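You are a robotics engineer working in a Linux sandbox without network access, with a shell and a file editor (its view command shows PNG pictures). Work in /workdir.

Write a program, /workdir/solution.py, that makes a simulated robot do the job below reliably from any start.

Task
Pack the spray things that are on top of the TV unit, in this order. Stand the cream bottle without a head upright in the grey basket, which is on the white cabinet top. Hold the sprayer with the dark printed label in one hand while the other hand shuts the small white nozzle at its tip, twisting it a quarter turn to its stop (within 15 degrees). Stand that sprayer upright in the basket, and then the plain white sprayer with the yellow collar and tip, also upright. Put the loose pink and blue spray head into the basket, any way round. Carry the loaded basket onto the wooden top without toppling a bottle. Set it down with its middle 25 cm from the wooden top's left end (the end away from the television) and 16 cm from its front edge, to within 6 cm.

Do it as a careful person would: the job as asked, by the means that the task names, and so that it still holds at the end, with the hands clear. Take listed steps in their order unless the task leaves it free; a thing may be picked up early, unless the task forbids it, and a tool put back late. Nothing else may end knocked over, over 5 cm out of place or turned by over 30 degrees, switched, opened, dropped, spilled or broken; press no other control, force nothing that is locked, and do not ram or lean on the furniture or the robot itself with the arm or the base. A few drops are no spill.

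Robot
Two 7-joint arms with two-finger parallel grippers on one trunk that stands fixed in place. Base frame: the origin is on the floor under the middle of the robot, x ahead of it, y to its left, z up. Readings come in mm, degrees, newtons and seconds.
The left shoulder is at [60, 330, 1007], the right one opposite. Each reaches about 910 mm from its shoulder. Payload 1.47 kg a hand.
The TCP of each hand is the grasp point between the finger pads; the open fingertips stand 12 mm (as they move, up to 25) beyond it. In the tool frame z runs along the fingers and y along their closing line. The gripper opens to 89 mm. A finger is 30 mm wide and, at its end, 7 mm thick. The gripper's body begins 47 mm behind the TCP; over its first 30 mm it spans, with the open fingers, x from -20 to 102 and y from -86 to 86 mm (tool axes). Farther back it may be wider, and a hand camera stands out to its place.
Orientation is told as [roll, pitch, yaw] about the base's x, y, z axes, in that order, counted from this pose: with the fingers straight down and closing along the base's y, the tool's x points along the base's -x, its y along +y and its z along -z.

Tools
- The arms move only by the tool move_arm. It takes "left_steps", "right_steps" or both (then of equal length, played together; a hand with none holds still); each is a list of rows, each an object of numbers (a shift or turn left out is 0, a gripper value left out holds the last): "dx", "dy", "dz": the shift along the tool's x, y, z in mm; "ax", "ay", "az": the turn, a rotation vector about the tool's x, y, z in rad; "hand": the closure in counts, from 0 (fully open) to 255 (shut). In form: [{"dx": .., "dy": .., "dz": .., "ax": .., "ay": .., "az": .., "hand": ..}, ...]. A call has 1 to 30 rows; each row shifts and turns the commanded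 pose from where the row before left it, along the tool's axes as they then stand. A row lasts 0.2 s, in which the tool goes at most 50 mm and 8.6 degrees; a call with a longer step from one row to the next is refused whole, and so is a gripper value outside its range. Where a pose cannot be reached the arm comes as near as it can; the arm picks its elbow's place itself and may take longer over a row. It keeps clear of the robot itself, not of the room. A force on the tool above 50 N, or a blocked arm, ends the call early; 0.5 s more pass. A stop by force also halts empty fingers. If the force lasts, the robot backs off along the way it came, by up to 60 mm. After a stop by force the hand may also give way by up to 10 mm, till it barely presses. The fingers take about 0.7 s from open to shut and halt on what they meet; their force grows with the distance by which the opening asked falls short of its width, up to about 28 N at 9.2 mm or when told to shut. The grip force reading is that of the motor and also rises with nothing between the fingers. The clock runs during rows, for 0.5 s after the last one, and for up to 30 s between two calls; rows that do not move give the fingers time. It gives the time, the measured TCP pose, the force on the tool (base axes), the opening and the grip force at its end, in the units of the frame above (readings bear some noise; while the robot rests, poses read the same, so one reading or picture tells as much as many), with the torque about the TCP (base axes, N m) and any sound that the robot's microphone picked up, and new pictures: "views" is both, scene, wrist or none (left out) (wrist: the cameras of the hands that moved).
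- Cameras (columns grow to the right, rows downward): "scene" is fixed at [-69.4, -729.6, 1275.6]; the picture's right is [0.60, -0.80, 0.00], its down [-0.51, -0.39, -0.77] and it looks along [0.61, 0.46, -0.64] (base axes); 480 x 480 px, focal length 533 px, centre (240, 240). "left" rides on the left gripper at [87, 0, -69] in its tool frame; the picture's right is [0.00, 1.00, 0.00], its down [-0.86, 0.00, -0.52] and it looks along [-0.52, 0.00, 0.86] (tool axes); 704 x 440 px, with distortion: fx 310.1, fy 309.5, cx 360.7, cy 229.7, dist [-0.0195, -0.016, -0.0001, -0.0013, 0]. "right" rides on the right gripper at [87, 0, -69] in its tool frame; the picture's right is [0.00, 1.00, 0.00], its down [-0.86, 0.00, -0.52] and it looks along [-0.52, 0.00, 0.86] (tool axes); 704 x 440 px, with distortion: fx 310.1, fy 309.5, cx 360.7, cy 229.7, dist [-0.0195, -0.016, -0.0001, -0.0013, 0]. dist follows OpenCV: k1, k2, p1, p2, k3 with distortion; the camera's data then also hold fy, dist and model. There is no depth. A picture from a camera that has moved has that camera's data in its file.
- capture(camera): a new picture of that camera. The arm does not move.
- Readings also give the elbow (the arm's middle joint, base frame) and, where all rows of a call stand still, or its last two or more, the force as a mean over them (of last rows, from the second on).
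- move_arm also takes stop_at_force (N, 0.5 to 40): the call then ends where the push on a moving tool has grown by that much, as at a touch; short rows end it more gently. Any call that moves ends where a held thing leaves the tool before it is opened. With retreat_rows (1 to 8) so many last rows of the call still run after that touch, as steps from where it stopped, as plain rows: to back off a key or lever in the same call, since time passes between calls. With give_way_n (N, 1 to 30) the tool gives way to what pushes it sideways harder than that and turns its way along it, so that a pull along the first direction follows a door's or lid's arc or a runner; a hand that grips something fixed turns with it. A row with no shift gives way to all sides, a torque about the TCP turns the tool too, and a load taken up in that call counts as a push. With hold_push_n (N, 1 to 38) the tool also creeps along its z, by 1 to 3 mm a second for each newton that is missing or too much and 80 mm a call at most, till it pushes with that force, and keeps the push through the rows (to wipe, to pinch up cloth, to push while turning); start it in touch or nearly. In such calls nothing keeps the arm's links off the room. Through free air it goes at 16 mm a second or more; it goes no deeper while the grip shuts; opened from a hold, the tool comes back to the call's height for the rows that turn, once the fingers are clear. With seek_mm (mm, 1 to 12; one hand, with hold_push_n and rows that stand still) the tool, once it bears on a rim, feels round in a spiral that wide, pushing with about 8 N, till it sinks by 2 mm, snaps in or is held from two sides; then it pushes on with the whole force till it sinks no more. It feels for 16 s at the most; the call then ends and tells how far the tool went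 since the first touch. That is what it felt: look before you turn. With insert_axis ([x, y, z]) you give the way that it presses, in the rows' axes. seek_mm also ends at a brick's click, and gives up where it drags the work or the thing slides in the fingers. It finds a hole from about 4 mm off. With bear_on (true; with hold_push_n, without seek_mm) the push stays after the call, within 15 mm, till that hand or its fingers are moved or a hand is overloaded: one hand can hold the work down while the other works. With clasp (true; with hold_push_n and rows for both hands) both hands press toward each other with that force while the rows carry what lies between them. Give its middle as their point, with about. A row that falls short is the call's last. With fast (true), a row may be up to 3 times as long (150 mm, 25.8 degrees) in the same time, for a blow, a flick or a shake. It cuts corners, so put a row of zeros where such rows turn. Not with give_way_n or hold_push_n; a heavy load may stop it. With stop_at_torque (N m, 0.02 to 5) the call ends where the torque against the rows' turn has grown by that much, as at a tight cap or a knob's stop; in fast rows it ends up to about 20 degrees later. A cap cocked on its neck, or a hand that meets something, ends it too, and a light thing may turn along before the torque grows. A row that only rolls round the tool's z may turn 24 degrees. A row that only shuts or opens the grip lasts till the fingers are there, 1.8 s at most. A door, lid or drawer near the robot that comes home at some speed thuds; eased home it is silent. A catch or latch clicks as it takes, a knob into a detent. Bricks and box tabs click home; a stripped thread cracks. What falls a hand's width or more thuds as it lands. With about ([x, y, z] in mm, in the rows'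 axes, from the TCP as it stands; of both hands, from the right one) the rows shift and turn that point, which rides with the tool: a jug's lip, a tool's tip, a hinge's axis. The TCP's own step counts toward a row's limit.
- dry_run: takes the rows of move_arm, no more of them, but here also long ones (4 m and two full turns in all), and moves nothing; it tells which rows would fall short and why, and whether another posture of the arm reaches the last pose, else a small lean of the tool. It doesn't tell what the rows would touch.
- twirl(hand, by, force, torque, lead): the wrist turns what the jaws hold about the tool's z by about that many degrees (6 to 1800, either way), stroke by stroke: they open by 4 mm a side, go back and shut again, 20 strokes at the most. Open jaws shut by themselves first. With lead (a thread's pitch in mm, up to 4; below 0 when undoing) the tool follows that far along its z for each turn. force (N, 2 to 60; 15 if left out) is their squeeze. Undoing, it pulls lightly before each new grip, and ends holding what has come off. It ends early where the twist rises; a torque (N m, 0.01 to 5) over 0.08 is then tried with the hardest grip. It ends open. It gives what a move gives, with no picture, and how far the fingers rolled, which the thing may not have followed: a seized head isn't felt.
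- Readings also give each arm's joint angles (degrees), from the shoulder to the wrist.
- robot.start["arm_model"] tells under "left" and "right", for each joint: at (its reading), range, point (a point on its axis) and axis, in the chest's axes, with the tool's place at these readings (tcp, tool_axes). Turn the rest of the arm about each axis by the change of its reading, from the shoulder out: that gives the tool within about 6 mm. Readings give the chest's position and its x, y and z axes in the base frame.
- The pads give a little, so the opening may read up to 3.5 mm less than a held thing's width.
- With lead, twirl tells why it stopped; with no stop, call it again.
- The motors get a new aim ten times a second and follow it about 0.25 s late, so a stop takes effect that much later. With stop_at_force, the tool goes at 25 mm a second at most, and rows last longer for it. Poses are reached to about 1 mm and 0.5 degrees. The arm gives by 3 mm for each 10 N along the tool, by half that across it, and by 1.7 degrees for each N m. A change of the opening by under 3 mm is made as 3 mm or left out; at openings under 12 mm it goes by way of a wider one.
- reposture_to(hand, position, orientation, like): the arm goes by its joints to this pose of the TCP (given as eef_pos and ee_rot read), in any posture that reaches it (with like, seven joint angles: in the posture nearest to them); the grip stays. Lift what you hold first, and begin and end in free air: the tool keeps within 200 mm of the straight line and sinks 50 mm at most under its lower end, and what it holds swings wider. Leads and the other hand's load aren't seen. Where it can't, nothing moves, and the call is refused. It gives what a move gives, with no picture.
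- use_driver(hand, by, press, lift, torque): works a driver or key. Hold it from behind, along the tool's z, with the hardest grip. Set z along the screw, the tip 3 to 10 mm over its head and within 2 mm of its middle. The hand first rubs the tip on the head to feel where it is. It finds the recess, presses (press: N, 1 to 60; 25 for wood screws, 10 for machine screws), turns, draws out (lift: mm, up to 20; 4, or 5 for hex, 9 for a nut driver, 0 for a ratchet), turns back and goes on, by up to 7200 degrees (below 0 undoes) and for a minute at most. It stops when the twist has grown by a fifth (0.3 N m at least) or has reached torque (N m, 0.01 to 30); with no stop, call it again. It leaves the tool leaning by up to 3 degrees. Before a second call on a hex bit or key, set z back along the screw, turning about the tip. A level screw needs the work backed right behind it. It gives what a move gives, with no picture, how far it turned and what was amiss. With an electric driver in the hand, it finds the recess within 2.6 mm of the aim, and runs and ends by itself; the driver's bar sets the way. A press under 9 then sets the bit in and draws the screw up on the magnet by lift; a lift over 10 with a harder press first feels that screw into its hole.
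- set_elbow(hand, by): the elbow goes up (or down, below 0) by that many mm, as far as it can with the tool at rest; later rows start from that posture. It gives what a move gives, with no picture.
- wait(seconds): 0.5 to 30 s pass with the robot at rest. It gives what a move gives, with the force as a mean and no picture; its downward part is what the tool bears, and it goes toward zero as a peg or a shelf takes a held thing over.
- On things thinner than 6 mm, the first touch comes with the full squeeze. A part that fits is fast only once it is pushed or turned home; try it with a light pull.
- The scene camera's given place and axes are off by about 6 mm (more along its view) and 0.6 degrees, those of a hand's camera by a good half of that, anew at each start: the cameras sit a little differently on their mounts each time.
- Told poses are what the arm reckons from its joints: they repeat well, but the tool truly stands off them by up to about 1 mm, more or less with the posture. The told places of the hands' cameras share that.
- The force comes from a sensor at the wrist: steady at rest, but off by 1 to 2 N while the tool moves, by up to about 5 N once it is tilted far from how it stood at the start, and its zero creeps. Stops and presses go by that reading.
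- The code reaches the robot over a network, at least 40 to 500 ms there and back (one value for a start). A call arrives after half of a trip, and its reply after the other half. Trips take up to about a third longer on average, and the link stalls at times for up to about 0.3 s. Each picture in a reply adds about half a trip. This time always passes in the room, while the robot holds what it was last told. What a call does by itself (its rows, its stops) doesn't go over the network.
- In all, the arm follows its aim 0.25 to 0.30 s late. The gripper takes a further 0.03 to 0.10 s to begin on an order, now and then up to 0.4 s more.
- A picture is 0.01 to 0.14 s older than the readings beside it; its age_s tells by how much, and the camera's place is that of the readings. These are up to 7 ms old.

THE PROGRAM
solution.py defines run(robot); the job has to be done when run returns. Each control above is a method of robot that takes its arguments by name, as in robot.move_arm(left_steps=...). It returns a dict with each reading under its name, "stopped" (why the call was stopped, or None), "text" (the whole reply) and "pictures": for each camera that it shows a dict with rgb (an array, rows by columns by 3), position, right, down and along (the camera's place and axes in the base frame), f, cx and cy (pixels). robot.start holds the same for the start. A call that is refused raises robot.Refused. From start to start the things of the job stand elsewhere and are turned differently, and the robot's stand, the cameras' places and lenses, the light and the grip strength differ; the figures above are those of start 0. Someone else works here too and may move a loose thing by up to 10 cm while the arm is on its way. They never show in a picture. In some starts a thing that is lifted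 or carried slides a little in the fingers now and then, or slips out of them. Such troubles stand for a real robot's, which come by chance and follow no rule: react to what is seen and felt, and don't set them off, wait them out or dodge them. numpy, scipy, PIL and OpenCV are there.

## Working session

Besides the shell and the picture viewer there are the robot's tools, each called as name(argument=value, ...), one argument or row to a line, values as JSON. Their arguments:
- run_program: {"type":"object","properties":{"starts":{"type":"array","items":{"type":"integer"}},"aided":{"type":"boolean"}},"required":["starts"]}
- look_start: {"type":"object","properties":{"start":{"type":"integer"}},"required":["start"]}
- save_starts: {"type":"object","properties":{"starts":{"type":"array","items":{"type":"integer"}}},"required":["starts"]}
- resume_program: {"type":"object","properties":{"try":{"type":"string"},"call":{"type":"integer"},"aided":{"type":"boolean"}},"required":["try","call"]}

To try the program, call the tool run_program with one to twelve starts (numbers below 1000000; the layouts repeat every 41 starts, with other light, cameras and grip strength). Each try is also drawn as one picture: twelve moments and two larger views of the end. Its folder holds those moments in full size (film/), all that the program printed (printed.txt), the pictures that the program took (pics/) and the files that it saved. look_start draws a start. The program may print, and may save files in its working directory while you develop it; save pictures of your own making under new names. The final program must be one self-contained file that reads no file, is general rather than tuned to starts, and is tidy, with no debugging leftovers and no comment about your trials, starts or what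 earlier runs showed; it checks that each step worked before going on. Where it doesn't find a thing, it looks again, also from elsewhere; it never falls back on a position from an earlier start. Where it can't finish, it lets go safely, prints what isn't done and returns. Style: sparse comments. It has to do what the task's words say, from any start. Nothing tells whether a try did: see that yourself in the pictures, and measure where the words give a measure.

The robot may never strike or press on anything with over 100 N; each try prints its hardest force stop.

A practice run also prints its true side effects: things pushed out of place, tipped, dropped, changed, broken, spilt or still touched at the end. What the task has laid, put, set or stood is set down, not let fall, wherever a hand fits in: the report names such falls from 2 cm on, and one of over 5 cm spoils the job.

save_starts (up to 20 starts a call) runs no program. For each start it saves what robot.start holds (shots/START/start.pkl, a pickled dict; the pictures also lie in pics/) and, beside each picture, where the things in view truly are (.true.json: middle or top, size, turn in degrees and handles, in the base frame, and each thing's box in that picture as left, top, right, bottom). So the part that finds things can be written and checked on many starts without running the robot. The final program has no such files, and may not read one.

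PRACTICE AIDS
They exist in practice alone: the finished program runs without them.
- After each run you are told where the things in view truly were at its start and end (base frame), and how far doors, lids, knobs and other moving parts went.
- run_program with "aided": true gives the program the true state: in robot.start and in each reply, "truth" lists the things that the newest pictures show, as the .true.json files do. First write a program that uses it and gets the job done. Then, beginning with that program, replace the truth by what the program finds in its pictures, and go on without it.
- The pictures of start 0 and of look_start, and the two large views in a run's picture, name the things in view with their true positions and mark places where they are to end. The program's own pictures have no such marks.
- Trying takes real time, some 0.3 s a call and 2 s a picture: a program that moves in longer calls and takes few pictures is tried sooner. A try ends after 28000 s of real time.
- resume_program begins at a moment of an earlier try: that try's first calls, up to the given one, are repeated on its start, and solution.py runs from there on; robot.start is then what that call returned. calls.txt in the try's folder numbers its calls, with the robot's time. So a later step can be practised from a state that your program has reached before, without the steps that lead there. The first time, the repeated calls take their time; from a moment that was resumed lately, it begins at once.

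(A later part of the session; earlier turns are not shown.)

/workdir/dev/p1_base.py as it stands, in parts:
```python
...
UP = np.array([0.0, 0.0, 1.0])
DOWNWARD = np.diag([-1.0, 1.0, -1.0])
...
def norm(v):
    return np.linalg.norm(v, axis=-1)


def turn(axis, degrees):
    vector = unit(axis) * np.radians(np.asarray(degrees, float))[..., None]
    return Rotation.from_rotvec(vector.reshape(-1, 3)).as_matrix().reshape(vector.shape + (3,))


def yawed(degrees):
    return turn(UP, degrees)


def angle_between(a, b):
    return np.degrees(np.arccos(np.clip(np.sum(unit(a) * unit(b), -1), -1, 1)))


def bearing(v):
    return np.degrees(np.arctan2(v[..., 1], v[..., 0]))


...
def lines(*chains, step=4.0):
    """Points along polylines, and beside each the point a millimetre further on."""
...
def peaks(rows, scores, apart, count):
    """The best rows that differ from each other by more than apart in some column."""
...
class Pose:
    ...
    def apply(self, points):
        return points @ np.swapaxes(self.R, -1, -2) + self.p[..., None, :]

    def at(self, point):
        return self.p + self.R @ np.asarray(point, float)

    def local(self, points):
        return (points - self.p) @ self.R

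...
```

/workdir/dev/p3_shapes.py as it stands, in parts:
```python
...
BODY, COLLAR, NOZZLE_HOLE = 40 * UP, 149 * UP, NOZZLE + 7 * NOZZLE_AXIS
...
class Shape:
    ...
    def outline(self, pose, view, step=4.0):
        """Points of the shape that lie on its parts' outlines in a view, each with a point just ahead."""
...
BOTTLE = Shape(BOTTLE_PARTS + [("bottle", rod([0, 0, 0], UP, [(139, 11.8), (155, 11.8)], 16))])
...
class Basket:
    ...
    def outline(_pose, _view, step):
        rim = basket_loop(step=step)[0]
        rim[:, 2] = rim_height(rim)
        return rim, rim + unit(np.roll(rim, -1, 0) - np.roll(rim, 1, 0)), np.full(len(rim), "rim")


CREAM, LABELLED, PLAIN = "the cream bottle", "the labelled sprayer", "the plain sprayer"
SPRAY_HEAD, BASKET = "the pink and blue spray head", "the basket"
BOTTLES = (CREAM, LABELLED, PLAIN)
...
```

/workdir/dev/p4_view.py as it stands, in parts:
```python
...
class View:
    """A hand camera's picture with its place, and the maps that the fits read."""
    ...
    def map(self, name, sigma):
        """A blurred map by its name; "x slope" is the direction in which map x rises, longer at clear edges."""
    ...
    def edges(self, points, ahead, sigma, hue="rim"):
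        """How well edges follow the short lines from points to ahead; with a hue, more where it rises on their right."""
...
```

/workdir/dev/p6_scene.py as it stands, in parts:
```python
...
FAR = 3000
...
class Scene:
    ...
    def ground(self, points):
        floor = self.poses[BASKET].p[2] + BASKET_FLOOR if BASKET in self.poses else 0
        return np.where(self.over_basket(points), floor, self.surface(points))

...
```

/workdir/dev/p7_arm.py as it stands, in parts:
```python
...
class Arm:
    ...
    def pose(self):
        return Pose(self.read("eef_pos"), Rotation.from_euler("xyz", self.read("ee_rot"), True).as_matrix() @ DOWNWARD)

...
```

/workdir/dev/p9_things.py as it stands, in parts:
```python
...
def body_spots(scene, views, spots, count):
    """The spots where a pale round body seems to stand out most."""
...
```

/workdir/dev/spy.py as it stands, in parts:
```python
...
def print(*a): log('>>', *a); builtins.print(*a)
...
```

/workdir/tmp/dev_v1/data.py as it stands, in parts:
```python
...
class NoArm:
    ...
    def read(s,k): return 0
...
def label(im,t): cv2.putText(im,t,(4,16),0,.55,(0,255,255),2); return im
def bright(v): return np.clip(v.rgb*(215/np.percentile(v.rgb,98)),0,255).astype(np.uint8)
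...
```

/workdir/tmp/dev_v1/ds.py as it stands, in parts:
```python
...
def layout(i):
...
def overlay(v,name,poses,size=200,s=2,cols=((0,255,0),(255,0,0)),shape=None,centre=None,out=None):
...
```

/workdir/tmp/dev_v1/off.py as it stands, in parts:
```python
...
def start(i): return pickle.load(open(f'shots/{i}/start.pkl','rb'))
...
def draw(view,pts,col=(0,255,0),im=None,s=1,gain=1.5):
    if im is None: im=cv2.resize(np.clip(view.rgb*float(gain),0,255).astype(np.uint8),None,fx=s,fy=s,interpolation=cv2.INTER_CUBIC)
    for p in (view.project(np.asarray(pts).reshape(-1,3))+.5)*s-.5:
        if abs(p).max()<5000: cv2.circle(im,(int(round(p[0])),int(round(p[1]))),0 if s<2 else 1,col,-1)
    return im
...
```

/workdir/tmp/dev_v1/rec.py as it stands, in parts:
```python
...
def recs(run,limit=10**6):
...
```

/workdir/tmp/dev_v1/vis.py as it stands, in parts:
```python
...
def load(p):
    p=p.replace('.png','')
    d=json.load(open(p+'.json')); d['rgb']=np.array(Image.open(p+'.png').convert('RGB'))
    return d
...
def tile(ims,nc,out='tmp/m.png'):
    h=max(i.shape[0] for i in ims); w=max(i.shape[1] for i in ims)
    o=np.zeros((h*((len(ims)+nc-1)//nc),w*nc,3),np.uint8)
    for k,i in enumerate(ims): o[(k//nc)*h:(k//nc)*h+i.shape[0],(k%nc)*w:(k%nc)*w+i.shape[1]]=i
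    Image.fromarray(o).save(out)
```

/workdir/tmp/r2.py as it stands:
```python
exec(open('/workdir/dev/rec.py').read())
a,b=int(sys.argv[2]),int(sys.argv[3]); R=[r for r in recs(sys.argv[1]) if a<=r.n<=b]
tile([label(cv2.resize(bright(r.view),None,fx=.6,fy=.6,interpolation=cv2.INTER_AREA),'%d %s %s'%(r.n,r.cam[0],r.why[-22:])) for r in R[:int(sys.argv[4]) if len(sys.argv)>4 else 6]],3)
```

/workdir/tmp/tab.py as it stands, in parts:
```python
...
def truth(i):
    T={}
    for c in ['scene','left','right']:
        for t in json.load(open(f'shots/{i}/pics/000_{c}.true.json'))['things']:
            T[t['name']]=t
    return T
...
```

```bash
cd /workdir && cat dev/data.py | head -40 && cat > tmp/d1.py <<'E'
# cache survey views + truths of all runs
exec(open('/workdir/dev/rec.py').read())
import re
out={}
for run in sorted(os.listdir('runs')):
    if int(run[:3])<12 or run.startswith('014') or not os.path.exists(f'runs/{run}/obs.pkl'): continue
    n=int(run.split('start')[1]); R=recs(run,14)
    room=[x.room for x in R if getattr(x,'room',None) is not None]
    if not room: print(run,'no room'); continue
    _,P,sc=layout(n%41)
    Q={}
    for r in R[:5]: Q.update(r.true)
    print(run,len(R),[r.why[-14:] for r in R[2:6]],{k[4:8]:round(float(norm(Q[k].p-P[k].p))) for k in Q if k in P},(room[-1]-sc.room.p).round())
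E
python3 tmp/d1.py
```

```text
# recorded hand-camera pictures with truth
exec(open('/workdir/dev/off.py').read())
_s=open('dev/spy.py').read(); exec(_s[_s.index('def sprayer_truth'):_s.index('class Spy')])
class O: pass
class NoArm:
    opening=80; pose=Pose([0,0,-2000],np.eye(3))
    def read(s,k): return 0
    def links(s,q): return 0,np.zeros((1,0,4))
O.other=NoArm(); O.finger_views=[0]*3
def hidden_fingers(pic,w):
    a=O(); a.opening=w; a.mount_shift=np.zeros(3); return a
def records(run):
    obs=pickle.load(open(f'runs/{run}/obs.pkl','rb')); out=[]; shift={}; P={}
    for cam in('left','right'):
        files=sorted(glob.glob(f'runs/{run}/pics/*_{cam}.png'),key=lambda f:int(os.path.basename(f).split('_')[0])); mine=[o for o in obs if o['cam']==cam]
        assert len(files)>=len(mine),(len(files),len(mine))
        for o,f in zip(mine,files): o['file']=f[:-4]
        shift[cam]=mount_error([View(load(o['file'])) for o in mine if o['opening']>85][:2])
    for o in obs:
        r=O(); r.other=r.load=None; r.__dict__.update(o); a=O(); a.opening=o['opening']; a.mount_shift=shift[o['cam']]
        r.view=Arm.view(a,load(o['file'])); r.run=run; r.view.tool=View(load(o['file'])).pose@MOUNT.inverse
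        T={k:v for k,v in o['truth'].items() if not(k=='basket' and v['centre'][2]>700)}
        r.true=truths(T.values())[0]; r.why='/'.join(x for x in o['stack'] if x not in('call','repeat','work','run','note','look','pack','spy_close','pick'))
        r.believed={k:Pose(*v) for k,v in o.get('poses',{}).items()}; out.append(r)
    for a,b in zip(out,out[1:]):
        if a.why.endswith('shut_nozzle') and b.why.endswith('shut_nozzle') and a.load: b.view.blockers=placed(a.view.tool,hand_spheres(a.opening))
    return out
def scene_of(R,r):
    sc=Scene(); sc.room=Pose([x.room for x in R if getattr(x,'room',None) is not None][0],np.eye(3))
    sc.poses={k:r.true.get(k,v) for k,v in {**r.true,**r.believed}.items() if v.p[2]<750}
    if getattr(r,'load',None) and r.load[0]!=BASKET: sc.poses.pop(r.load[0],0)
    return sc
def label(im,t): cv2.putText(im,t,(4,16),0,.55,(0,255,255),2); return im
def bright(v): return np.clip(v.rgb*(215/np.percentile(v.rgb,98)),0,255).astype(np.uint8)
if __name__=='__main__' and sys.argv[0].endswith('data.py'):
    R=records(sys.argv[1]); a,b=map(int,sys.argv[2:4])
    tile([label(cv2.resize(bright(r.view),None,fx=.55,fy=.55,interpolation=cv2.INTER_AREA),'%d %s %s'%(r.n,r.cam[0],r.why[-22:])) for r in R[a:b]],4)
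012_start24 14 ['survey/look_at', 'survey/look_at', 'survey/look_at', 'y_head/look_at'] {'crea': 0, 'labe': 0, 'plai': 0, 'bask': 0, 'pink': 0} [ 1. -1.  0.]
012_start29 14 ['survey/look_at', 'survey/look_at', 'survey/look_at', 'y_head/look_at'] {'crea': 0, 'labe': 0, 'plai': 0, 'bask': 0, 'pink': 0} [ 3. -2.  0.]
012_start34 14 ['survey/look_at', 'survey/look_at', 'survey/look_at', 'y_head/look_at'] {'crea': 0, 'labe': 0, 'plai': 0, 'bask': 0, 'pink': 0} [-0. -1.  0.]
012_start73 14 ['survey/look_at', 'survey/look_at', 'survey/look_at', 'y_head/look_at'] {'crea': 0, 'labe': 0, 'plai': 0, 'bask': 0, 'pink': 33} [ 0. -0.  0.]
013_start2 14 ['survey/look_at', 'survey/look_at', 'survey/look_at', 'y/find/look_at'] {'crea': 0, 'labe': 0, 'plai': 0, 'bask': 0, 'pink': 0} [ 2. -1.  0.]
013_start3 14 ['survey/look_at', 'survey/look_at', 'survey/look_at', 'y/find/look_at'] {'crea': 0, 'labe': 0, 'plai': 0, 'bask': 0, 'pink': 0} [-1. -4.  0.]
013_start5 14 ['survey/look_at', 'survey/look_at', 'survey/look_at', 'y/find/look_at'] {'crea': 0, 'labe': 0, 'plai': 0, 'bask': 0, 'pink': 0} [3. 1. 0.]
013_start6 14 ['survey/look_at', 'survey/look_at', 'survey/look_at', 'y_head/look_at'] {'crea': 0, 'labe': 0, 'plai': 0, 'bask': 0, 'pink': 0} [-3.  1.  0.]
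013_start8 14 ['survey/look_at', 'survey/look_at', 'survey/look_at', 'y_head/look_at'] {'crea': 0, 'labe': 0, 'plai': 0, 'bask': 0, 'pink': 0} [2. 1. 0.]
013_start9 14 ['survey/look_at', 'survey/look_at', 'survey/look_at', 'y_head/look_at'] {'crea': 0, 'labe': 0, 'plai': 0, 'bask': 0, 'pink': 0} [-1. -1.  0.]
015_start10 14 ['survey/look_at', 'survey/look_at', 'survey/look_at', 'bottle/look_at'] {'crea': 0, 'labe': 0, 'plai': 0, 'bask': 0, 'pink': 0} [-0.  1.  0.]
015_start11 14 ['survey/look_at', 'survey/look_at', 'survey/look_at', 'bottle/look_at'] {'crea': 0, 'labe': 0, 'plai': 0, 'bask': 0, 'pink': 0} [ 2. -1.  0.]
015_start12 14 ['survey/look_at', 'survey/look_at', 'survey/look_at', 'bottle/look_at'] {'crea': 0, 'labe': 0, 'plai': 0, 'bask': 0, 'pink': 0} [ 3. -2.  0.]
015_start3 14 ['survey/look_at', 'survey/look_at', 'survey/look_at', 'bottle/look_at'] {'crea': 0, 'labe': 0, 'plai': 0, 'bask': 0, 'pink': 0} [-1. -4.  0.]
015_start7 14 ['survey/look_at', 'survey/look_at', 'survey/look_at', 'bottle/look_at'] {'crea': 0, 'labe': 0, 'plai': 0, 'bask': 0, 'pink': 0} [-0. -2.  0.]
016_start13 14 ['survey/look_at', 'survey/look_at', 'survey/look_at', 'bottle/look_at'] {} [-1. -2.  0.]
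016_start14 14 ['survey/look_at', 'survey/look_at', 'survey/look_at', 'bottle/look_at'] {} [1. 0. 0.]
016_start16 14 ['survey/look_at', 'survey/look_at', 'survey/look_at', 'bottle/look_at'] {} [ 1. -2.  0.]
016_start17 14 ['survey/look_at', 'survey/look_at', 'survey/look_at', 'bottle/look_at'] {} [ 3. -3.  0.]
016_start19 14 ['survey/look_at', 'survey/look_at', 'survey/look_at', 'bottle/look_at'] {} [4. 1. 0.]
016_start20 14 ['survey/look_at', 'survey/look_at', 'survey/look_at', 'bottle/look_at'] {} [ 2. -1.  0.]
017_start58 14 ['survey/look_at', 'survey/look_at', 'survey/look_at', 'bottle/look_at'] {'crea': 0, 'labe': 0, 'plai': 0, 'bask': 0, 'pink': 72} [ 3. -2.  0.]
017_start62 14 ['survey/look_at', 'survey/look_at', 'survey/look_at', 'bottle/look_at'] {'crea': 0, 'labe': 0, 'plai': 0, 'bask': 0, 'pink': 10} [1. 2. 0.]
017_start63 14 ['survey/look_at', 'survey/look_at', 'survey/look_at', 'bottle/look_at'] {'crea': 0, 'labe': 0, 'plai': 0, 'bask': 0, 'pink': 98} [ 2. -4.  0.]
017_start64 14 ['survey/look_at', 'survey/look_at', 'survey/look_at', 'bottle/look_at'] {'crea': 0, 'labe': 0, 'plai': 0, 'bask': 0, 'pink': 4} [0. 1. 0.]
017_start66 14 ['survey/look_at', 'survey/look_at', 'survey/look_at', 'bottle/look_at'] {'crea': 0, 'labe': 0, 'plai': 0, 'bask': 0, 'pink': 38} [-1.  1.  0.]
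```

```bash
cd /workdir && cat dev/off.py && cat > tmp/d2.py <<'E'
exec(open('/workdir/dev/rec.py').read())
import time
def cases():
    for run in sorted(os.listdir('runs')):
        if int(run[:3])<12 or run.startswith('014') or not os.path.exists(f'runs/{run}/obs.pkl'): continue
        n=int(run.split('start')[1]); R=recs(run,6)
        room=[x.room for x in R if getattr(x,'room',None) is not None]
        _,P,sc=layout(n%41); sc.room=Pose(room[-1],np.eye(3)); sc.poses={BASKET:P[BASKET]}
        yield run,[r.view for r in R[:5]],P,sc
class Eye:
    def __init__(s,slant):
        s.pose=Pose(BODY+450*np.array([np.sin(np.radians(slant)),0,np.cos(np.radians(slant))]),turn([0,1,0],slant)@DOWNWARD)
    def project(s,p):
        l=s.pose.local(p); return 1000*l[:,:2]/l[:,2:]
def templates(N=40):
    out=[]
    for slant in range(0,81,5):
        p,a,_=BOTTLE.outline(Pose(np.zeros(3),np.eye(3)),Eye(slant),3)
        k=np.linspace(0,len(p)-1,N).round().astype(int); out.append([p[k],a[k]])
    return np.array(out)
TPL=templates()
def dense(scene,views,spots,sigma,mode):
    spots=spots+(scene.ground(spots)-spots[:,2])[:,None]*UP
    total,weight=0,0.7
    for view in views:
        to=view.pose.p-spots-BODY; k=np.minimum(np.rint(angle_between(to,UP)/5),16).astype(int)
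        R=np.swapaxes(yawed(bearing(to)),1,2)
        p,a=TPL[k,0]@R+spots[:,None],TPL[k,1]@R+spots[:,None]
        shown=view.read('visible',view.project(p))
        if mode=='signed': e=view.edges(p,a,sigma,'pale')
        elif mode=='any': e=view.edges(p,a,sigma)
        elif mode=='max': e=np.maximum(view.edges(p,a,sigma,'pale'),0.7*view.edges(p,a,sigma))
        elif mode=='pos': e=np.maximum(view.edges(p,a,sigma,'pale'),0)
        total=total+e.mean(1); weight=weight+shown.mean(1)
    return spots,total/weight
if __name__=='__main__':
  for run,V,P,sc in cases():
    line=run.ljust(12)
    old=body_spots(sc,V,sc.spots(8),8)
    line+='old '+''.join(str(next((i for i,s in enumerate(old) if norm((s-P[n].p)[:2])<20),'-')) for n in BOTTLES)
    for mode,sigma in (('signed',2.5),('any',2.5),('max',2.5),('max',1.5)):
        t=time.time(); spots,s=dense(sc,V,sc.spots(8),sigma,mode)
        pk=peaks(np.c_[spots,s],s,[55,55,FAR,FAR],8)
        rk=[next((i for i,x in enumerate(pk) if norm((x[:3]-P[n].p)[:2])<15),None) for n in BOTTLES]
        false=[x[3] for i,x in enumerate(pk) if i not in rk][0]
        line+=' | %s %s c%.2f f%.2f'%(mode[:3],''.join('-' if r is None else str(r) for r in rk),pk[rk[0],3] if rk[0] is not None else 0,false)
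    print(line,'%.1fs'%(time.time()-t),flush=True)
E
python3 tmp/d2.py
```

```text
import sys,os,pickle,json,time,glob
sys.path.insert(0,'/workdir/dev'); sys.path.insert(0,'/workdir/tmp'); os.chdir('/workdir')
for f in sorted(glob.glob('dev/p[0-9]_*.py')): exec(compile(open(f).read(),f,'exec'))
from vis import load,tile,ortho
from tab import truth
np.set_printoptions(precision=1,suppress=True,linewidth=170)
def start(i): return pickle.load(open(f'shots/{i}/start.pkl','rb'))
def toolpose(s,h): return Pose(s[h+'_eef_pos'],Rotation.from_euler('xyz',s[h+'_ee_rot'],degrees=True).as_matrix()@DOWNWARD)
def draw(view,pts,col=(0,255,0),im=None,s=1,gain=1.5):
    if im is None: im=cv2.resize(np.clip(view.rgb*float(gain),0,255).astype(np.uint8),None,fx=s,fy=s,interpolation=cv2.INTER_CUBIC)
    for p in (view.project(np.asarray(pts).reshape(-1,3))+.5)*s-.5:
        if abs(p).max()<5000: cv2.circle(im,(int(round(p[0])),int(round(p[1]))),0 if s<2 else 1,col,-1)
    return im
def fingers_hidden(tool,w=89):
    return [tool.apply(np.array([[x,k*y,z] for x in(-19,20) for y,z in [(w/2-3,15+13*(1-(w/89)**2)),(w/2+12,15+13*(1-(w/89)**2)),(w/2+22,-25),(w/2+45,-50),(w/2-10,-50)]])) for k in(1,-1)]
def startviews(i):
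    s=start(i); V=[]
    for h in['left','right']:
        sh=mount_error([View(s['pictures'][h])]); V.append(View(s['pictures'][h],sh,fingers_hidden(toolpose(s,h))))
    return V
012_start24 old 031 | sig 012 c0.23 f0.14 | any 210 c0.20 f0.10 | max 102 c0.27 f0.15 | max 102 c0.31 f0.17 0.8s
012_start29 old 320 | sig 120 c0.22 f0.17 | any 021 c0.24 f0.14 | max 120 c0.28 f0.18 | max 120 c0.33 f0.20 0.8s
012_start34 old 012 | sig 021 c0.32 f0.24 | any 021 c0.27 f0.14 | max 021 c0.34 f0.24 | max 021 c0.40 f0.26 0.7s
012_start73 old 012 | sig 012 c0.33 f0.16 | any 201 c0.24 f0.09 | max 012 c0.34 f0.17 | max 012 c0.41 f0.18 0.7s
013_start2  old 013 | sig 021 c0.31 f0.13 | any 210 c0.24 f0.12 | max 120 c0.32 f0.17 | max 210 c0.37 f0.20 0.7s
013_start3  old 012 | sig 021 c0.29 f0.16 | any 021 c0.23 f0.12 | max 021 c0.30 f0.17 | max 021 c0.33 f0.18 0.8s
013_start5  old 120 | sig 120 c0.33 f0.15 | any 120 c0.26 f0.10 | max 120 c0.34 f0.17 | max 120 c0.40 f0.18 0.9s
013_start6  old 20- | sig 120 c0.34 f0.13 | any 210 c0.25 f0.12 | max 120 c0.35 f0.18 | max 120 c0.42 f0.19 0.8s
013_start8  old 102 | sig 021 c0.38 f0.18 | any 021 c0.29 f0.13 | max 021 c0.39 f0.20 | max 021 c0.48 f0.21 0.8s
013_start9  old 120 | sig 021 c0.34 f0.15 | any 021 c0.26 f0.12 | max 021 c0.35 f0.17 | max 120 c0.42 f0.18 0.8s
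015_start10 old 012 | sig 021 c0.34 f0.22 | any 012 c0.26 f0.13 | max 021 c0.35 f0.23 | max 021 c0.42 f0.24 0.8s
015_start11 old 210 | sig 120 c0.32 f0.17 | any 210 c0.26 f0.11 | max 210 c0.34 f0.18 | max 120 c0.40 f0.20 0.8s
015_start12 old 120 | sig 021 c0.31 f0.14 | any 120 c0.23 f0.11 | max 120 c0.32 f0.16 | max 120 c0.36 f0.19 0.8s
015_start3  old 021 | sig 021 c0.29 f0.17 | any 021 c0.23 f0.12 | max 021 c0.30 f0.18 | max 021 c0.33 f0.19 0.8s
015_start7  old 201 | sig 012 c0.29 f0.18 | any 012 c0.28 f0.12 | max 021 c0.33 f0.18 | max 021 c0.40 f0.20 0.8s
016_start13 old 102 | sig 102 c0.34 f0.14 | any 201 c0.25 f0.10 | max 102 c0.34 f0.17 | max 201 c0.40 f0.18 0.8s
016_start14 old 063 | sig 012 c0.33 f0.17 | any 012 c0.29 f0.13 | max 012 c0.35 f0.19 | max 012 c0.39 f0.22 0.9s
016_start16 old 102 | sig 021 c0.34 f0.15 | any 021 c0.27 f0.10 | max 021 c0.35 f0.17 | max 021 c0.44 f0.20 0.7s
016_start17 old 012 | sig 021 c0.33 f0.18 | any 201 c0.24 f0.12 | max 012 c0.34 f0.19 | max 201 c0.40 f0.20 0.8s
016_start19 old 012 | sig 021 c0.29 f0.14 | any 012 c0.26 f0.12 | max 021 c0.31 f0.15 | max 021 c0.37 f0.17 0.8s
016_start20 old 120 | sig 021 c0.36 f0.17 | any 021 c0.28 f0.11 | max 021 c0.37 f0.18 | max 021 c0.44 f0.20 0.8s
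017_start58 old 201 | sig 012 c0.30 f0.17 | any 102 c0.23 f0.15 | max 102 c0.32 f0.18 | max 102 c0.37 f0.20 0.8s
017_start62 old 150 | sig 021 c0.34 f0.18 | any 021 c0.27 f0.11 | max 021 c0.35 f0.20 | max 021 c0.43 f0.22 0.7s
017_start63 old 021 | sig 021 c0.33 f0.17 | any 021 c0.26 f0.12 | max 120 c0.34 f0.18 | max 120 c0.40 f0.20 0.6s
017_start64 old 102 | sig 012 c0.33 f0.15 | any 120 c0.26 f0.13 | max 012 c0.34 f0.17 | max 012 c0.42 f0.19 0.6s
017_start66 old 70- | sig 210 c0.23 f0.17 | any 210 c0.23 f0.12 | max 210 c0.29 f0.18 | max 210 c0.34 f0.19 0.8s
```

```bash
cd /workdir && cat > tmp/d3.py <<'E'
exec(open('/workdir/dev/rec.py').read())
ims=[]
R=recs('017_start66'); 
for n in (53,56,66):
    r=[x for x in R if x.n==n][0]; p=[x for x in R if x.n==58][0].believed[CREAM]
    ims.append(overlay(r.view,CREAM,[p],size=200,s=2))
R=recs('017_start58'); 
c=[x for x in R if CREAM in x.believed and x.believed[CREAM].tilt>5]
print([(x.n,x.why) for x in c][:3])
k=R.index(c[0])
for r in R[k-2:k+1]: ims.append(overlay(r.view,CREAM,[c[0].believed[CREAM]],size=200,s=2))
R=recs('017_start63'); 
c=[x for x in R if PLAIN in x.believed and x.believed[PLAIN].tilt>5]
print([(x.n,x.why) for x in c][:3])
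k=R.index(c[0])
for r in R[k-2:k+1]: ims.append(overlay(r.view,PLAIN,[c[0].believed[PLAIN]],size=200,s=2))
tile(ims,3)
E
python3 tmp/d3.py; grep -E "body q|DETECT|>>" runs/017_start63/log.txt | sed -n '/DROP/,$p' | cut -c1-110 | awk 'NR<60' | paste -sd'|' | sed 's/  */ /g'
```

```text
[(127, 'find_all/find'), (130, 'plan_pick/move_basket/close_on'), (132, 'plan_pick/move_basket/close_on')]
[(286, 'find_all/find'), (287, 'find_all/find'), (288, 'find_all/find')]
>> DROP ('the plain sprayer', 'basket') [365.5 82.1 762.6]|>> Trying again: the plain sprayer slipped out of the right hand.| body q0.68 t55| DETECT id labe e105.6/126 t55 slants [24, 33]| body q0.31 t43| DETECT id crea e187.7 t43 slants [30, 33]| body q0.15 t0| DETECT plai False bask e2.7/0 pink e2.2 t84/0 crea e1.7 labe e1.0/0| body q0.74 t60| body q0.12 t0| body q0.37 t46| body q0.70 t60| DETECT id labe e102.4/132 t60 slants [34, 29]| body q0.25 t38| DETECT id crea e214.7 t38 slants [27, 23]| DETECT plai False bask e2.7/0 pink e2.2 t84/0 crea e1.7 labe e1.0/0| body q0.48 t100| body q0.20 t0| body q0.23 t0| body q0.68 t69| DETECT id None slants [32, 35]| body q0.66 t58| DETECT id None slants [35, 41]| body q0.64 t56| DETECT id labe e107.3/58 t56 slants [40, 24]| DETECT plai False bask e2.7/0 pink e2.2 t84/0 crea e1.7 labe e1.0/0| body q0.73 t61| body q0.31 t49| body q0.29 t87| body q0.51 t46| DETECT id None slants [30, 44]| body q0.50 t55| DETECT id labe e107.8/81 t55 slants [42, 32]| body q0.18 t0| body q0.36 t38| DETECT id crea e253.4 t38 slants [48, 9]| DETECT plai False bask e2.7/0 pink e2.2 t84/0 crea e1.7 labe e1.0/0| body q0.70 t55| body q0.24 t0| body q0.37 t34| body q0.58 t63| DETECT id None slants [28, 30]| body q0.65 t55| DETECT id None slants [29, 26]| body q0.62 t44| DETECT id labe e109.8/125 t44 slants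 [29, 45]| body q0.31 t47| DETECT id crea e251.5 t47 slants [30, 35]| DETECT plai False bask e2.7/0 pink e2.2 t84/0 crea e1.7 labe e1.0/0| body q0.71 t57| body q0.39 t89| body q0.18 t0| body q0.66 t59| DETECT id None slants [34, 26]| body q0.67 t54| DETECT id None slants [26, 25]| body q0.63 t55| DETECT id labe e101.1/112 t55 slants [25, 23]| body q0.41 t91
```

View /workdir/tmp/m.png

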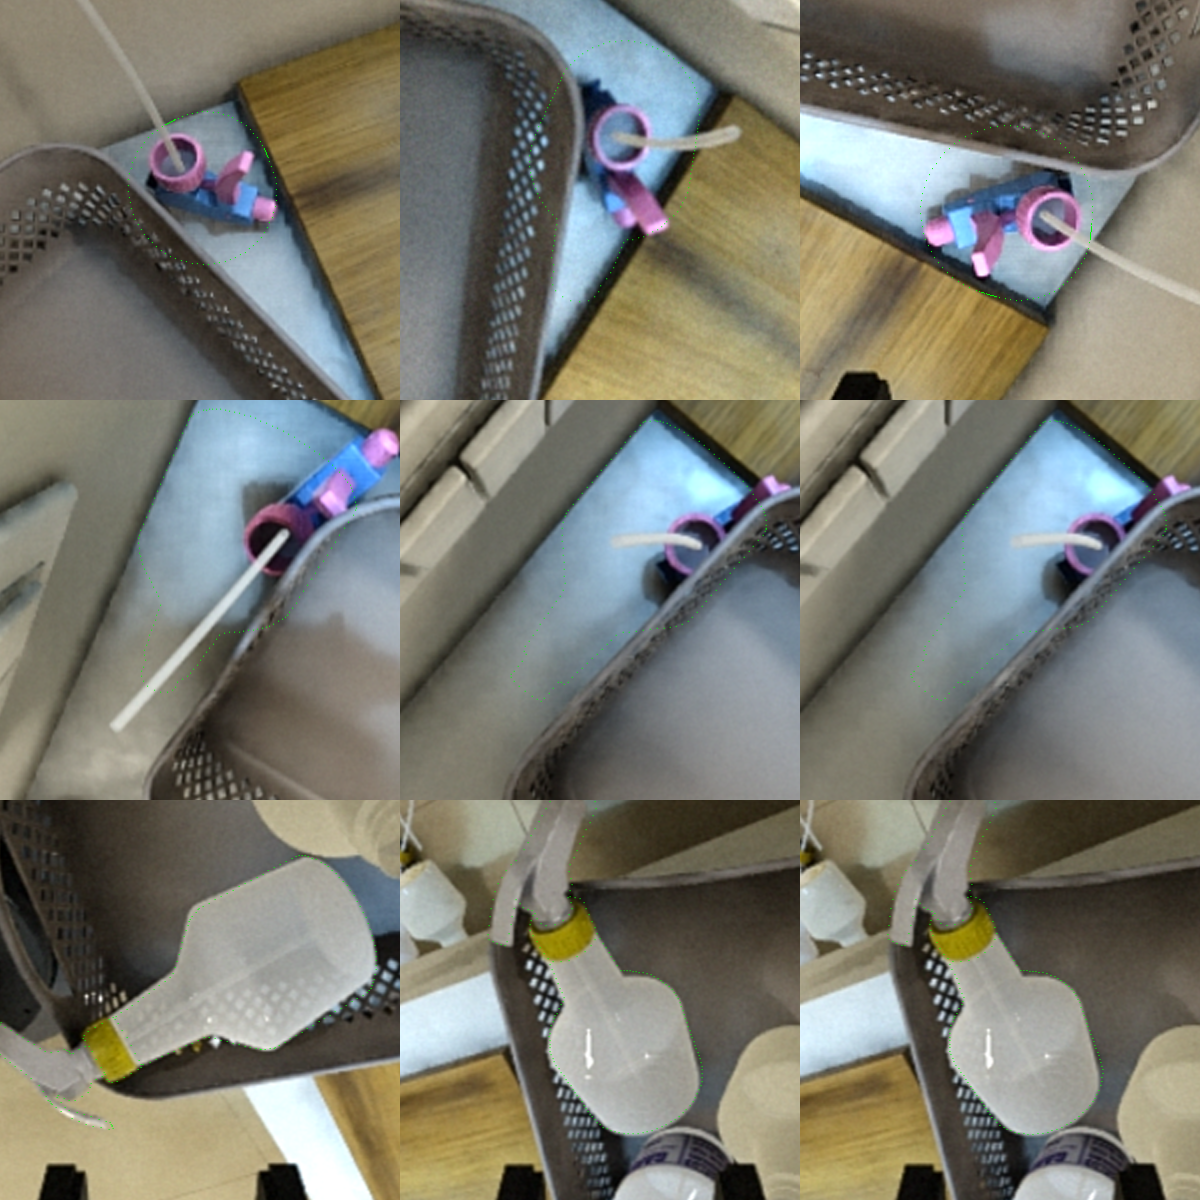

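```bash
cd /workdir && grep -nE "stopped|block|REFUSED|>>" runs/017_start62/log.txt | cut -c1-330; grep -nE "REFUSED" -B3 runs/017_start6[34]/log.txt runs/017_start58/log.txt | cut -c1-420
```

```text
146:>> Trying again: the plain sprayer may have moved.
175:108 t208 l set_down/glide/glide [635.1  77.  556.7] F [-0.9  0.2  0. ] o 38.4  stopped in row 12 (left hand): the force on the tool changed by as much as was asked; the commanded pose now lies on the row's line, as far along as the tool got 
191:>> DROP ('the labelled sprayer', 'top') [ 495.6 -353.9  762.1]
194:>> Trying again: the labelled sprayer slipped out of the right hand.
414:>> Trying again: the labelled sprayer is nowhere to be seen.
634:>> Trying again: the labelled sprayer is nowhere to be seen.
652:407 t778 l look_at/travel/travel [577.  497.6 690.2] F [-1.  -0.6 -1.3] o 66.0 22.0 stopped (left hand): the arm was blocked (forearm on something outside); the commanded pose is now the measured one 
653:>> Trying again: the left arm was stopped: stopped (left hand): the arm was blocked (forearm on something outside); the commanded pose is now the measured one.
879:>> Trying again: the labelled sprayer is nowhere to be seen.
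1077:>> Trying again: the labelled sprayer is nowhere to be seen.
1203:742 t1444 l look_at/travel/travel [540.7 456.4 706.3] F [-0.6 -3.8  1.1] o 66.0 15.0 stopped (left hand): the force on the tool passed its limit at 52 N (the readings are from after the stop); the commanded pose is now the measured one 
1204:>> Trying again: the left arm was stopped: stopped (left hand): the force on the tool passed its limit at 52 N (the readings are from after the stop); the commanded pose is now the measured one.
1448:>> Trying again: the labelled sprayer is nowhere to be seen.
1449:>> Stopping: too many tries.
1451:>> Not done: packing the labelled sprayer, packing the plain sprayer, packing the pink and blue spray head, shutting the nozzle, carrying the basket.
runs/017_start63/log.txt-12-7 t31 r look_at/travel/travel [ 417.4 -574.4  793.2] F [ 0.1  0.5 -0.1] o 88.8 0.0  
runs/017_start63/log.txt-13-8 look r detect/study_bottle/look_at/look
runs/017_start63/log.txt-14-9 t35 r park/travel/travel [ 391.2 -421.2  859.9] F [-0.6 -0.1 -0.1] o 88.8 1.0  
runs/017_start63/log.txt:15:REFUSED reposture_to it found no way there; nothing moved
```

```bash
cd /workdir && sed -n 644,653p runs/017_start62/log.txt | cut -c1-150; sed -n 1196,1203p runs/017_start62/log.txt | cut -c1-150; sed -n 1,20p runs/017_start63/log.txt | cut -c1-140; grep -E "^ *(40[5-7]|74[0-2])\b" runs/017_start62/calls.txt | cut -c1-400;  grep -E "^ *(2|3|4|5|9|10|11)\b" runs/017_start63/calls.txt | cut -c1-400; ls runs/017_start62/film; python3 tmp/r2.py 017_start62 404 411 6
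```

```text
401 t768 r look_at/travel/travel [ 604.9 -151.9  746.4] F [-0.1 -0.4  0.2] o 0.0 8.0  
402 look r detect/study_bottle/look_at/look
403 t771 r look_at/travel/travel [609.3  58.  746. ] F [0.3 0.  0.4] o 0.0 1.0  
404 look r detect/study_bottle/look_at/look
   body q0.34 t42
   DETECT id crea e128.0 t42 slants [28, 44]
405 t775 l look_at/travel/travel [602.4 392.3 727. ] F [-0.6 -0.4 -0.8] o 66.0 2.0  
406 look l detect/study_bottle/look_at/look
407 t778 l look_at/travel/travel [577.  497.6 690.2] F [-1.  -0.6 -1.3] o 66.0 22.0 stopped (left hand): the arm was blocked (forearm on something out
>> Trying again: the left arm was stopped: stopped (left hand): the arm was blocked (forearm on something outside); the commanded pose is now the meas
736 t1433 r look_at/travel/travel [ 657.8 -172.8  724.2] F [-0.4 -0.1  0.6] o 0.0 1.0  
737 look r detect/study_bottle/look_at/look
738 t1437 r look_at/travel/travel [ 560.6 -177.7  706.3] F [-0.4 -0.2  0.5] o 0.0 1.0  
739 look r detect/study_bottle/look_at/look
   body q0.19 t0
740 t1441 l look_at/travel/travel [507.6 326.1 770.6] F [ 0.3 -0.7 -0.6] o 66.0 2.0  
741 look l detect/study_bottle/look_at/look
742 t1444 l look_at/travel/travel [540.7 456.4 706.3] F [-0.6 -3.8  1.1] o 66.0 15.0 stopped (left hand): the force on the tool passed its limit at 52
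   room q4.18 [398.4 -63.9   0. ] [-1.6 -4.9]
1 t5 l look_at/travel/travel [565.5  92.2 844.9] F [-0.1 -0.1  0.3] o 88.8 1.0  
2 look l survey/look_at/look
   room q3.47 [398.6 -63.3   0. ] [-1.4 -4.3]
3 t9 l look_at/travel/travel [ 551.2 -102.6  837. ] F [ 0.2 -0.2 -0.2] o 88.8 1.0  
4 look l survey/look_at/look
   room q3.43 [401.9 -62.7   0. ] [ 1.9 -3.7]
5 t15 r look_at/travel/travel [ 540.8 -478.1  845.4] F [ 0.2  0.9 -0.1] o 88.8 0.0  
6 look r survey/look_at/look
   room q3.52 [402.4 -62.6   0. ] [ 2.4 -3.6]
   DETECT bask True bask e2.4/0
7 t31 r look_at/travel/travel [ 417.4 -574.4  793.2] F [ 0.1  0.5 -0.1] o 88.8 0.0  
8 look r detect/study_bottle/look_at/look
9 t35 r park/travel/travel [ 391.2 -421.2  859.9] F [-0.6 -0.1 -0.1] o 88.8 1.0  
REFUSED reposture_to it found no way there; nothing moved
>> Trying again: the left arm was refused a move: it found no way there; nothing moved.
   room q4.18 [398.4 -63.9   0. ] [-1.6 -4.9]
10 t39 l look_at/travel/travel [566.   90.2 845.7] F [-0.1 -0.3  0.4] o 88.8 1.0  
11 look l survey/look_at/look
   room q3.47 [398.6 -63.2   0. ] [-1.4 -4.2]
405 775.7 s reposture_to
406 775.8 s capture
407 778.6 s reposture_to
740 1441.2 s reposture_to
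741 1441.3 s capture
742 1444.0 s reposture_to
2 5.3 s capture
3 9.8 s reposture_to
4 10.0 s capture
5 15.0 s reposture_to
9 35.2 s reposture_to
10 39.0 s reposture_to
11 39.2 s capture
00_0s.png
01_66s.png
02_106s.png
03_177s.png
04_282s.png
05_397s.png
06_613s.png
07_804s.png
08_994s.png
09_1231s.png
10_1444s.png
11_1752s.png
```

```bash
cd /workdir && python3 - <<'E'
exec(open('/workdir/dev/rec.py').read())
R=[r for r in recs('017_start62') if r.cam=='left']
R.sort(key=lambda r:-(r.view.pose.at([0,0,400])[1]))
ims=[label(bright(r.view),'%d %s %s'%(r.n,r.view.pose.p.round(),r.view.pose.R[:,2].round(2))) for r in R[:3]]
f=cv2.imread('runs/017_start62/film/10_1444s.png')[...,::-1]; ims.append(cv2.resize(f,(int(f.shape[1]*440/f.shape[0]),440)))
tile(ims,2); print(R[-1].room if hasattr(R[-1],'room') else '')
E
```

```text
[ 451. -107.    0.]
```

View /workdir/tmp/m.png

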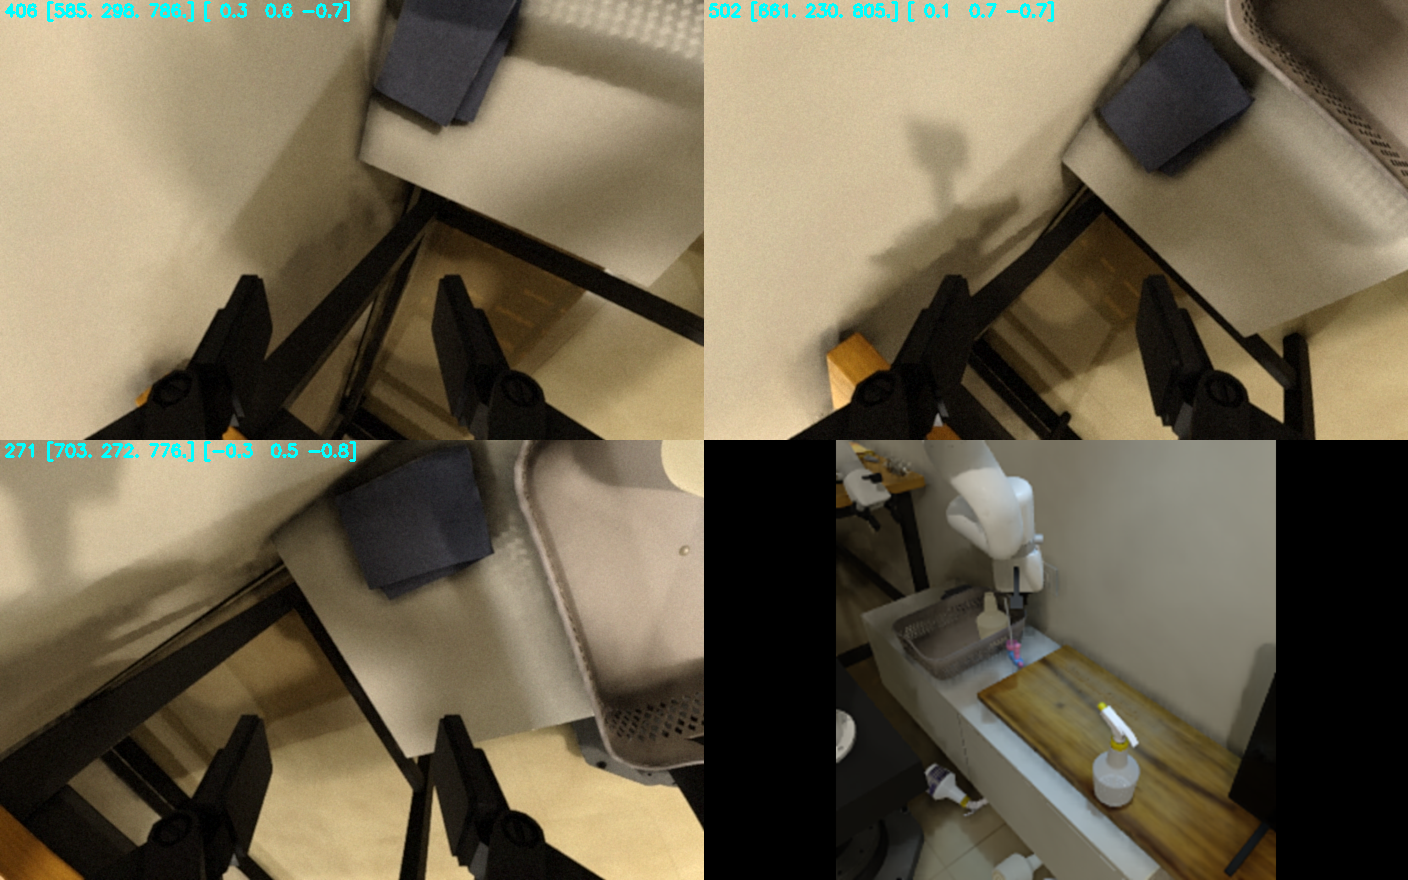

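```bash
cd /workdir && python3 - <<'E'
exec(open('/workdir/dev/rec.py').read())
rooms=[]
for i in range(40):
    T=truth(i); rooms.append(np.array(T['wooden tv unit top']['top'])[:2]+[-160,281])
rooms=np.array(rooms); print(rooms.min(0),rooms.max(0),np.argsort(rooms[:,1])[:5])
others={}
for i in range(40):
    for cam in('left','right','scene'):
        for t in (lambda j: j if isinstance(j,list) else j.get('things',j))(json.load(open(f'shots/{i}/pics/000_{cam}.true.json'))):
            c=np.array(t.get('centre',t.get('top')),float); others.setdefault(t['name']+(' hi' if c[2]>700 else ''),[]).append(c-[*rooms[i],0])
for k,v in others.items(): print(k,len(v),np.min(v,0),np.max(v,0))
ims=[]
for i in np.argsort(rooms[:,1])[:3]:
    v=View(start(i)['pictures']['scene']); room=Pose([*rooms[i],0],np.eye(3))
    im=draw(v,room.apply(lines([(315,589,420),(315,589,750),(-300,589,750)],[(315,589,750),(315,1200,750)],step=10)[0]),s=2,gain=1.5)[:420,:460]
    ims.append(label(im.copy(),str(i)))
tile(ims,3)
E
```

```text
[ 400. -109.] [500.  -9.] [ 3  5  7  8 29]
spray bottle 120 [  35. -238.  519.] [146. -46. 519.]
grey basket 120 [ 33. 122. 423.] [167. 358. 423.]
garden sprayer 120 [  34. -365.  519.] [ 144. -206.  519.]
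triggerless white spray head nozzle 120 [  34. -317.  645.] [ 144. -158.  645.]
triggerless sprayer 120 [  34. -535.  519.] [ 144. -376.  519.]
pink and blue spray head 120 [ 116. -102.  442.] [299. 268. 535.]
basket 120 [ 33. 122. 473.] [167. 358. 473.]
wooden tv unit top 120 [ 160. -281.  442.] [ 160. -281.  442.]
ceiling light switch 120 [303. 141. 625.] [303. 142. 625.]
wall lights switch 120 [303. 110. 625.] [303. 111. 625.]
tv light switch 120 [303.  79. 625.] [303.  80. 625.]
triggerless white spray head 114 [  34. -356.  550.] [ 143. -202.  550.]
pink and blue spray head trigger 54 [144. -45. 436.] [285. 162. 487.]
pink and blue spray head nozzle 42 [158.  -9. 432.] [305. 190. 502.]
triggerless yellow-tipped spray head nozzle 114 [  34. -482.  645.] [ 144. -328.  645.]
triggerless yellow-tipped spray head 105 [  34. -526.  550.] [ 144. -372.  550.]
```

View /workdir/tmp/m.png

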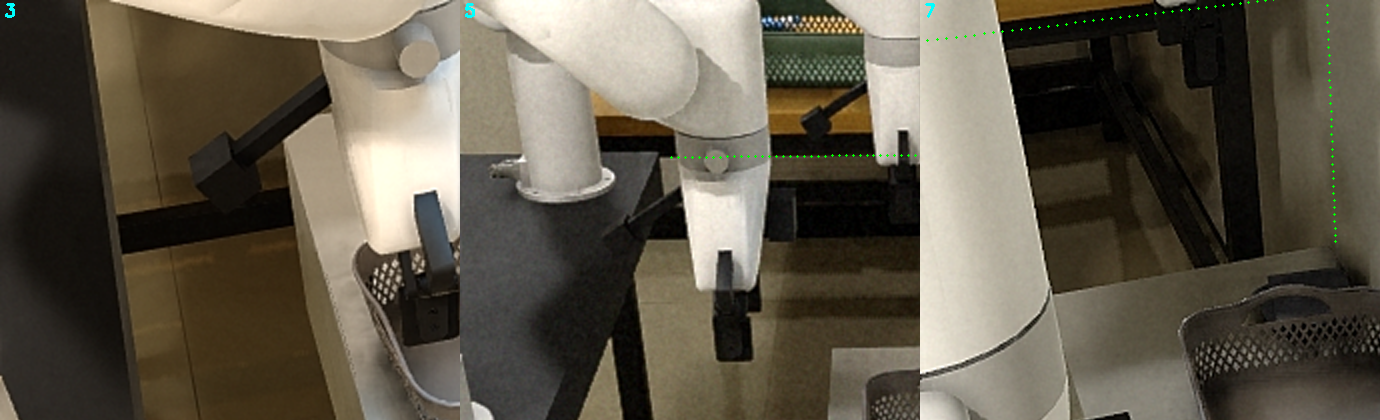

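```bash
cd /workdir && python3 - <<'E'
exec(open('/workdir/dev/rec.py').read())
sc=[]
for i in range(40):
    T=truth(i); room=Pose(np.array(T['wooden tv unit top']['top'])*[1,1,0]+[-160,281,0],np.eye(3))
    v=View(start(i)['pictures']['scene']); p=v.project(room.apply([[280,640,780],[0,640,780],[100,800,950]]))
    sc.append((-p[2,1] if (p[:2]>15).all() and (p[:2]<465).all() else 999,i,room,v,p))
sc.sort(key=lambda x:x[0]); ims=[]
for _,i,room,v,p in sc[:6]:
    im=draw(v,room.apply(lines([(290,640,420),(290,640,790),(-600,640,790)],[(290,640,790),(290,1200,790)],step=15)[0]),s=2,gain=1.3)
    c=np.clip(p[:2].mean(0)*2,230,730); ims.append(label(cv2.getRectSubPix(im,(460,400),tuple(map(float,c-[0,30]))),str(i)))
    print(i,room.local(v.pose.p),c-[230,230])
tile(ims,3)
E
```

```text
17 [ -875.9 -1257.2  1537.6] [0. 0.]
32 [ -669.  -1041.1  1320.5] [0. 0.]
5 [   32.5 -1262.4  1346.1] [284.1   0. ]
38 [ -539.7 -1023.1  1415.2] [0. 0.]
9 [  -80.1 -1649.7  2295.4] [243.2   0. ]
25 [  179.4 -1628.8  2333.3] [337.2   0. ]
```

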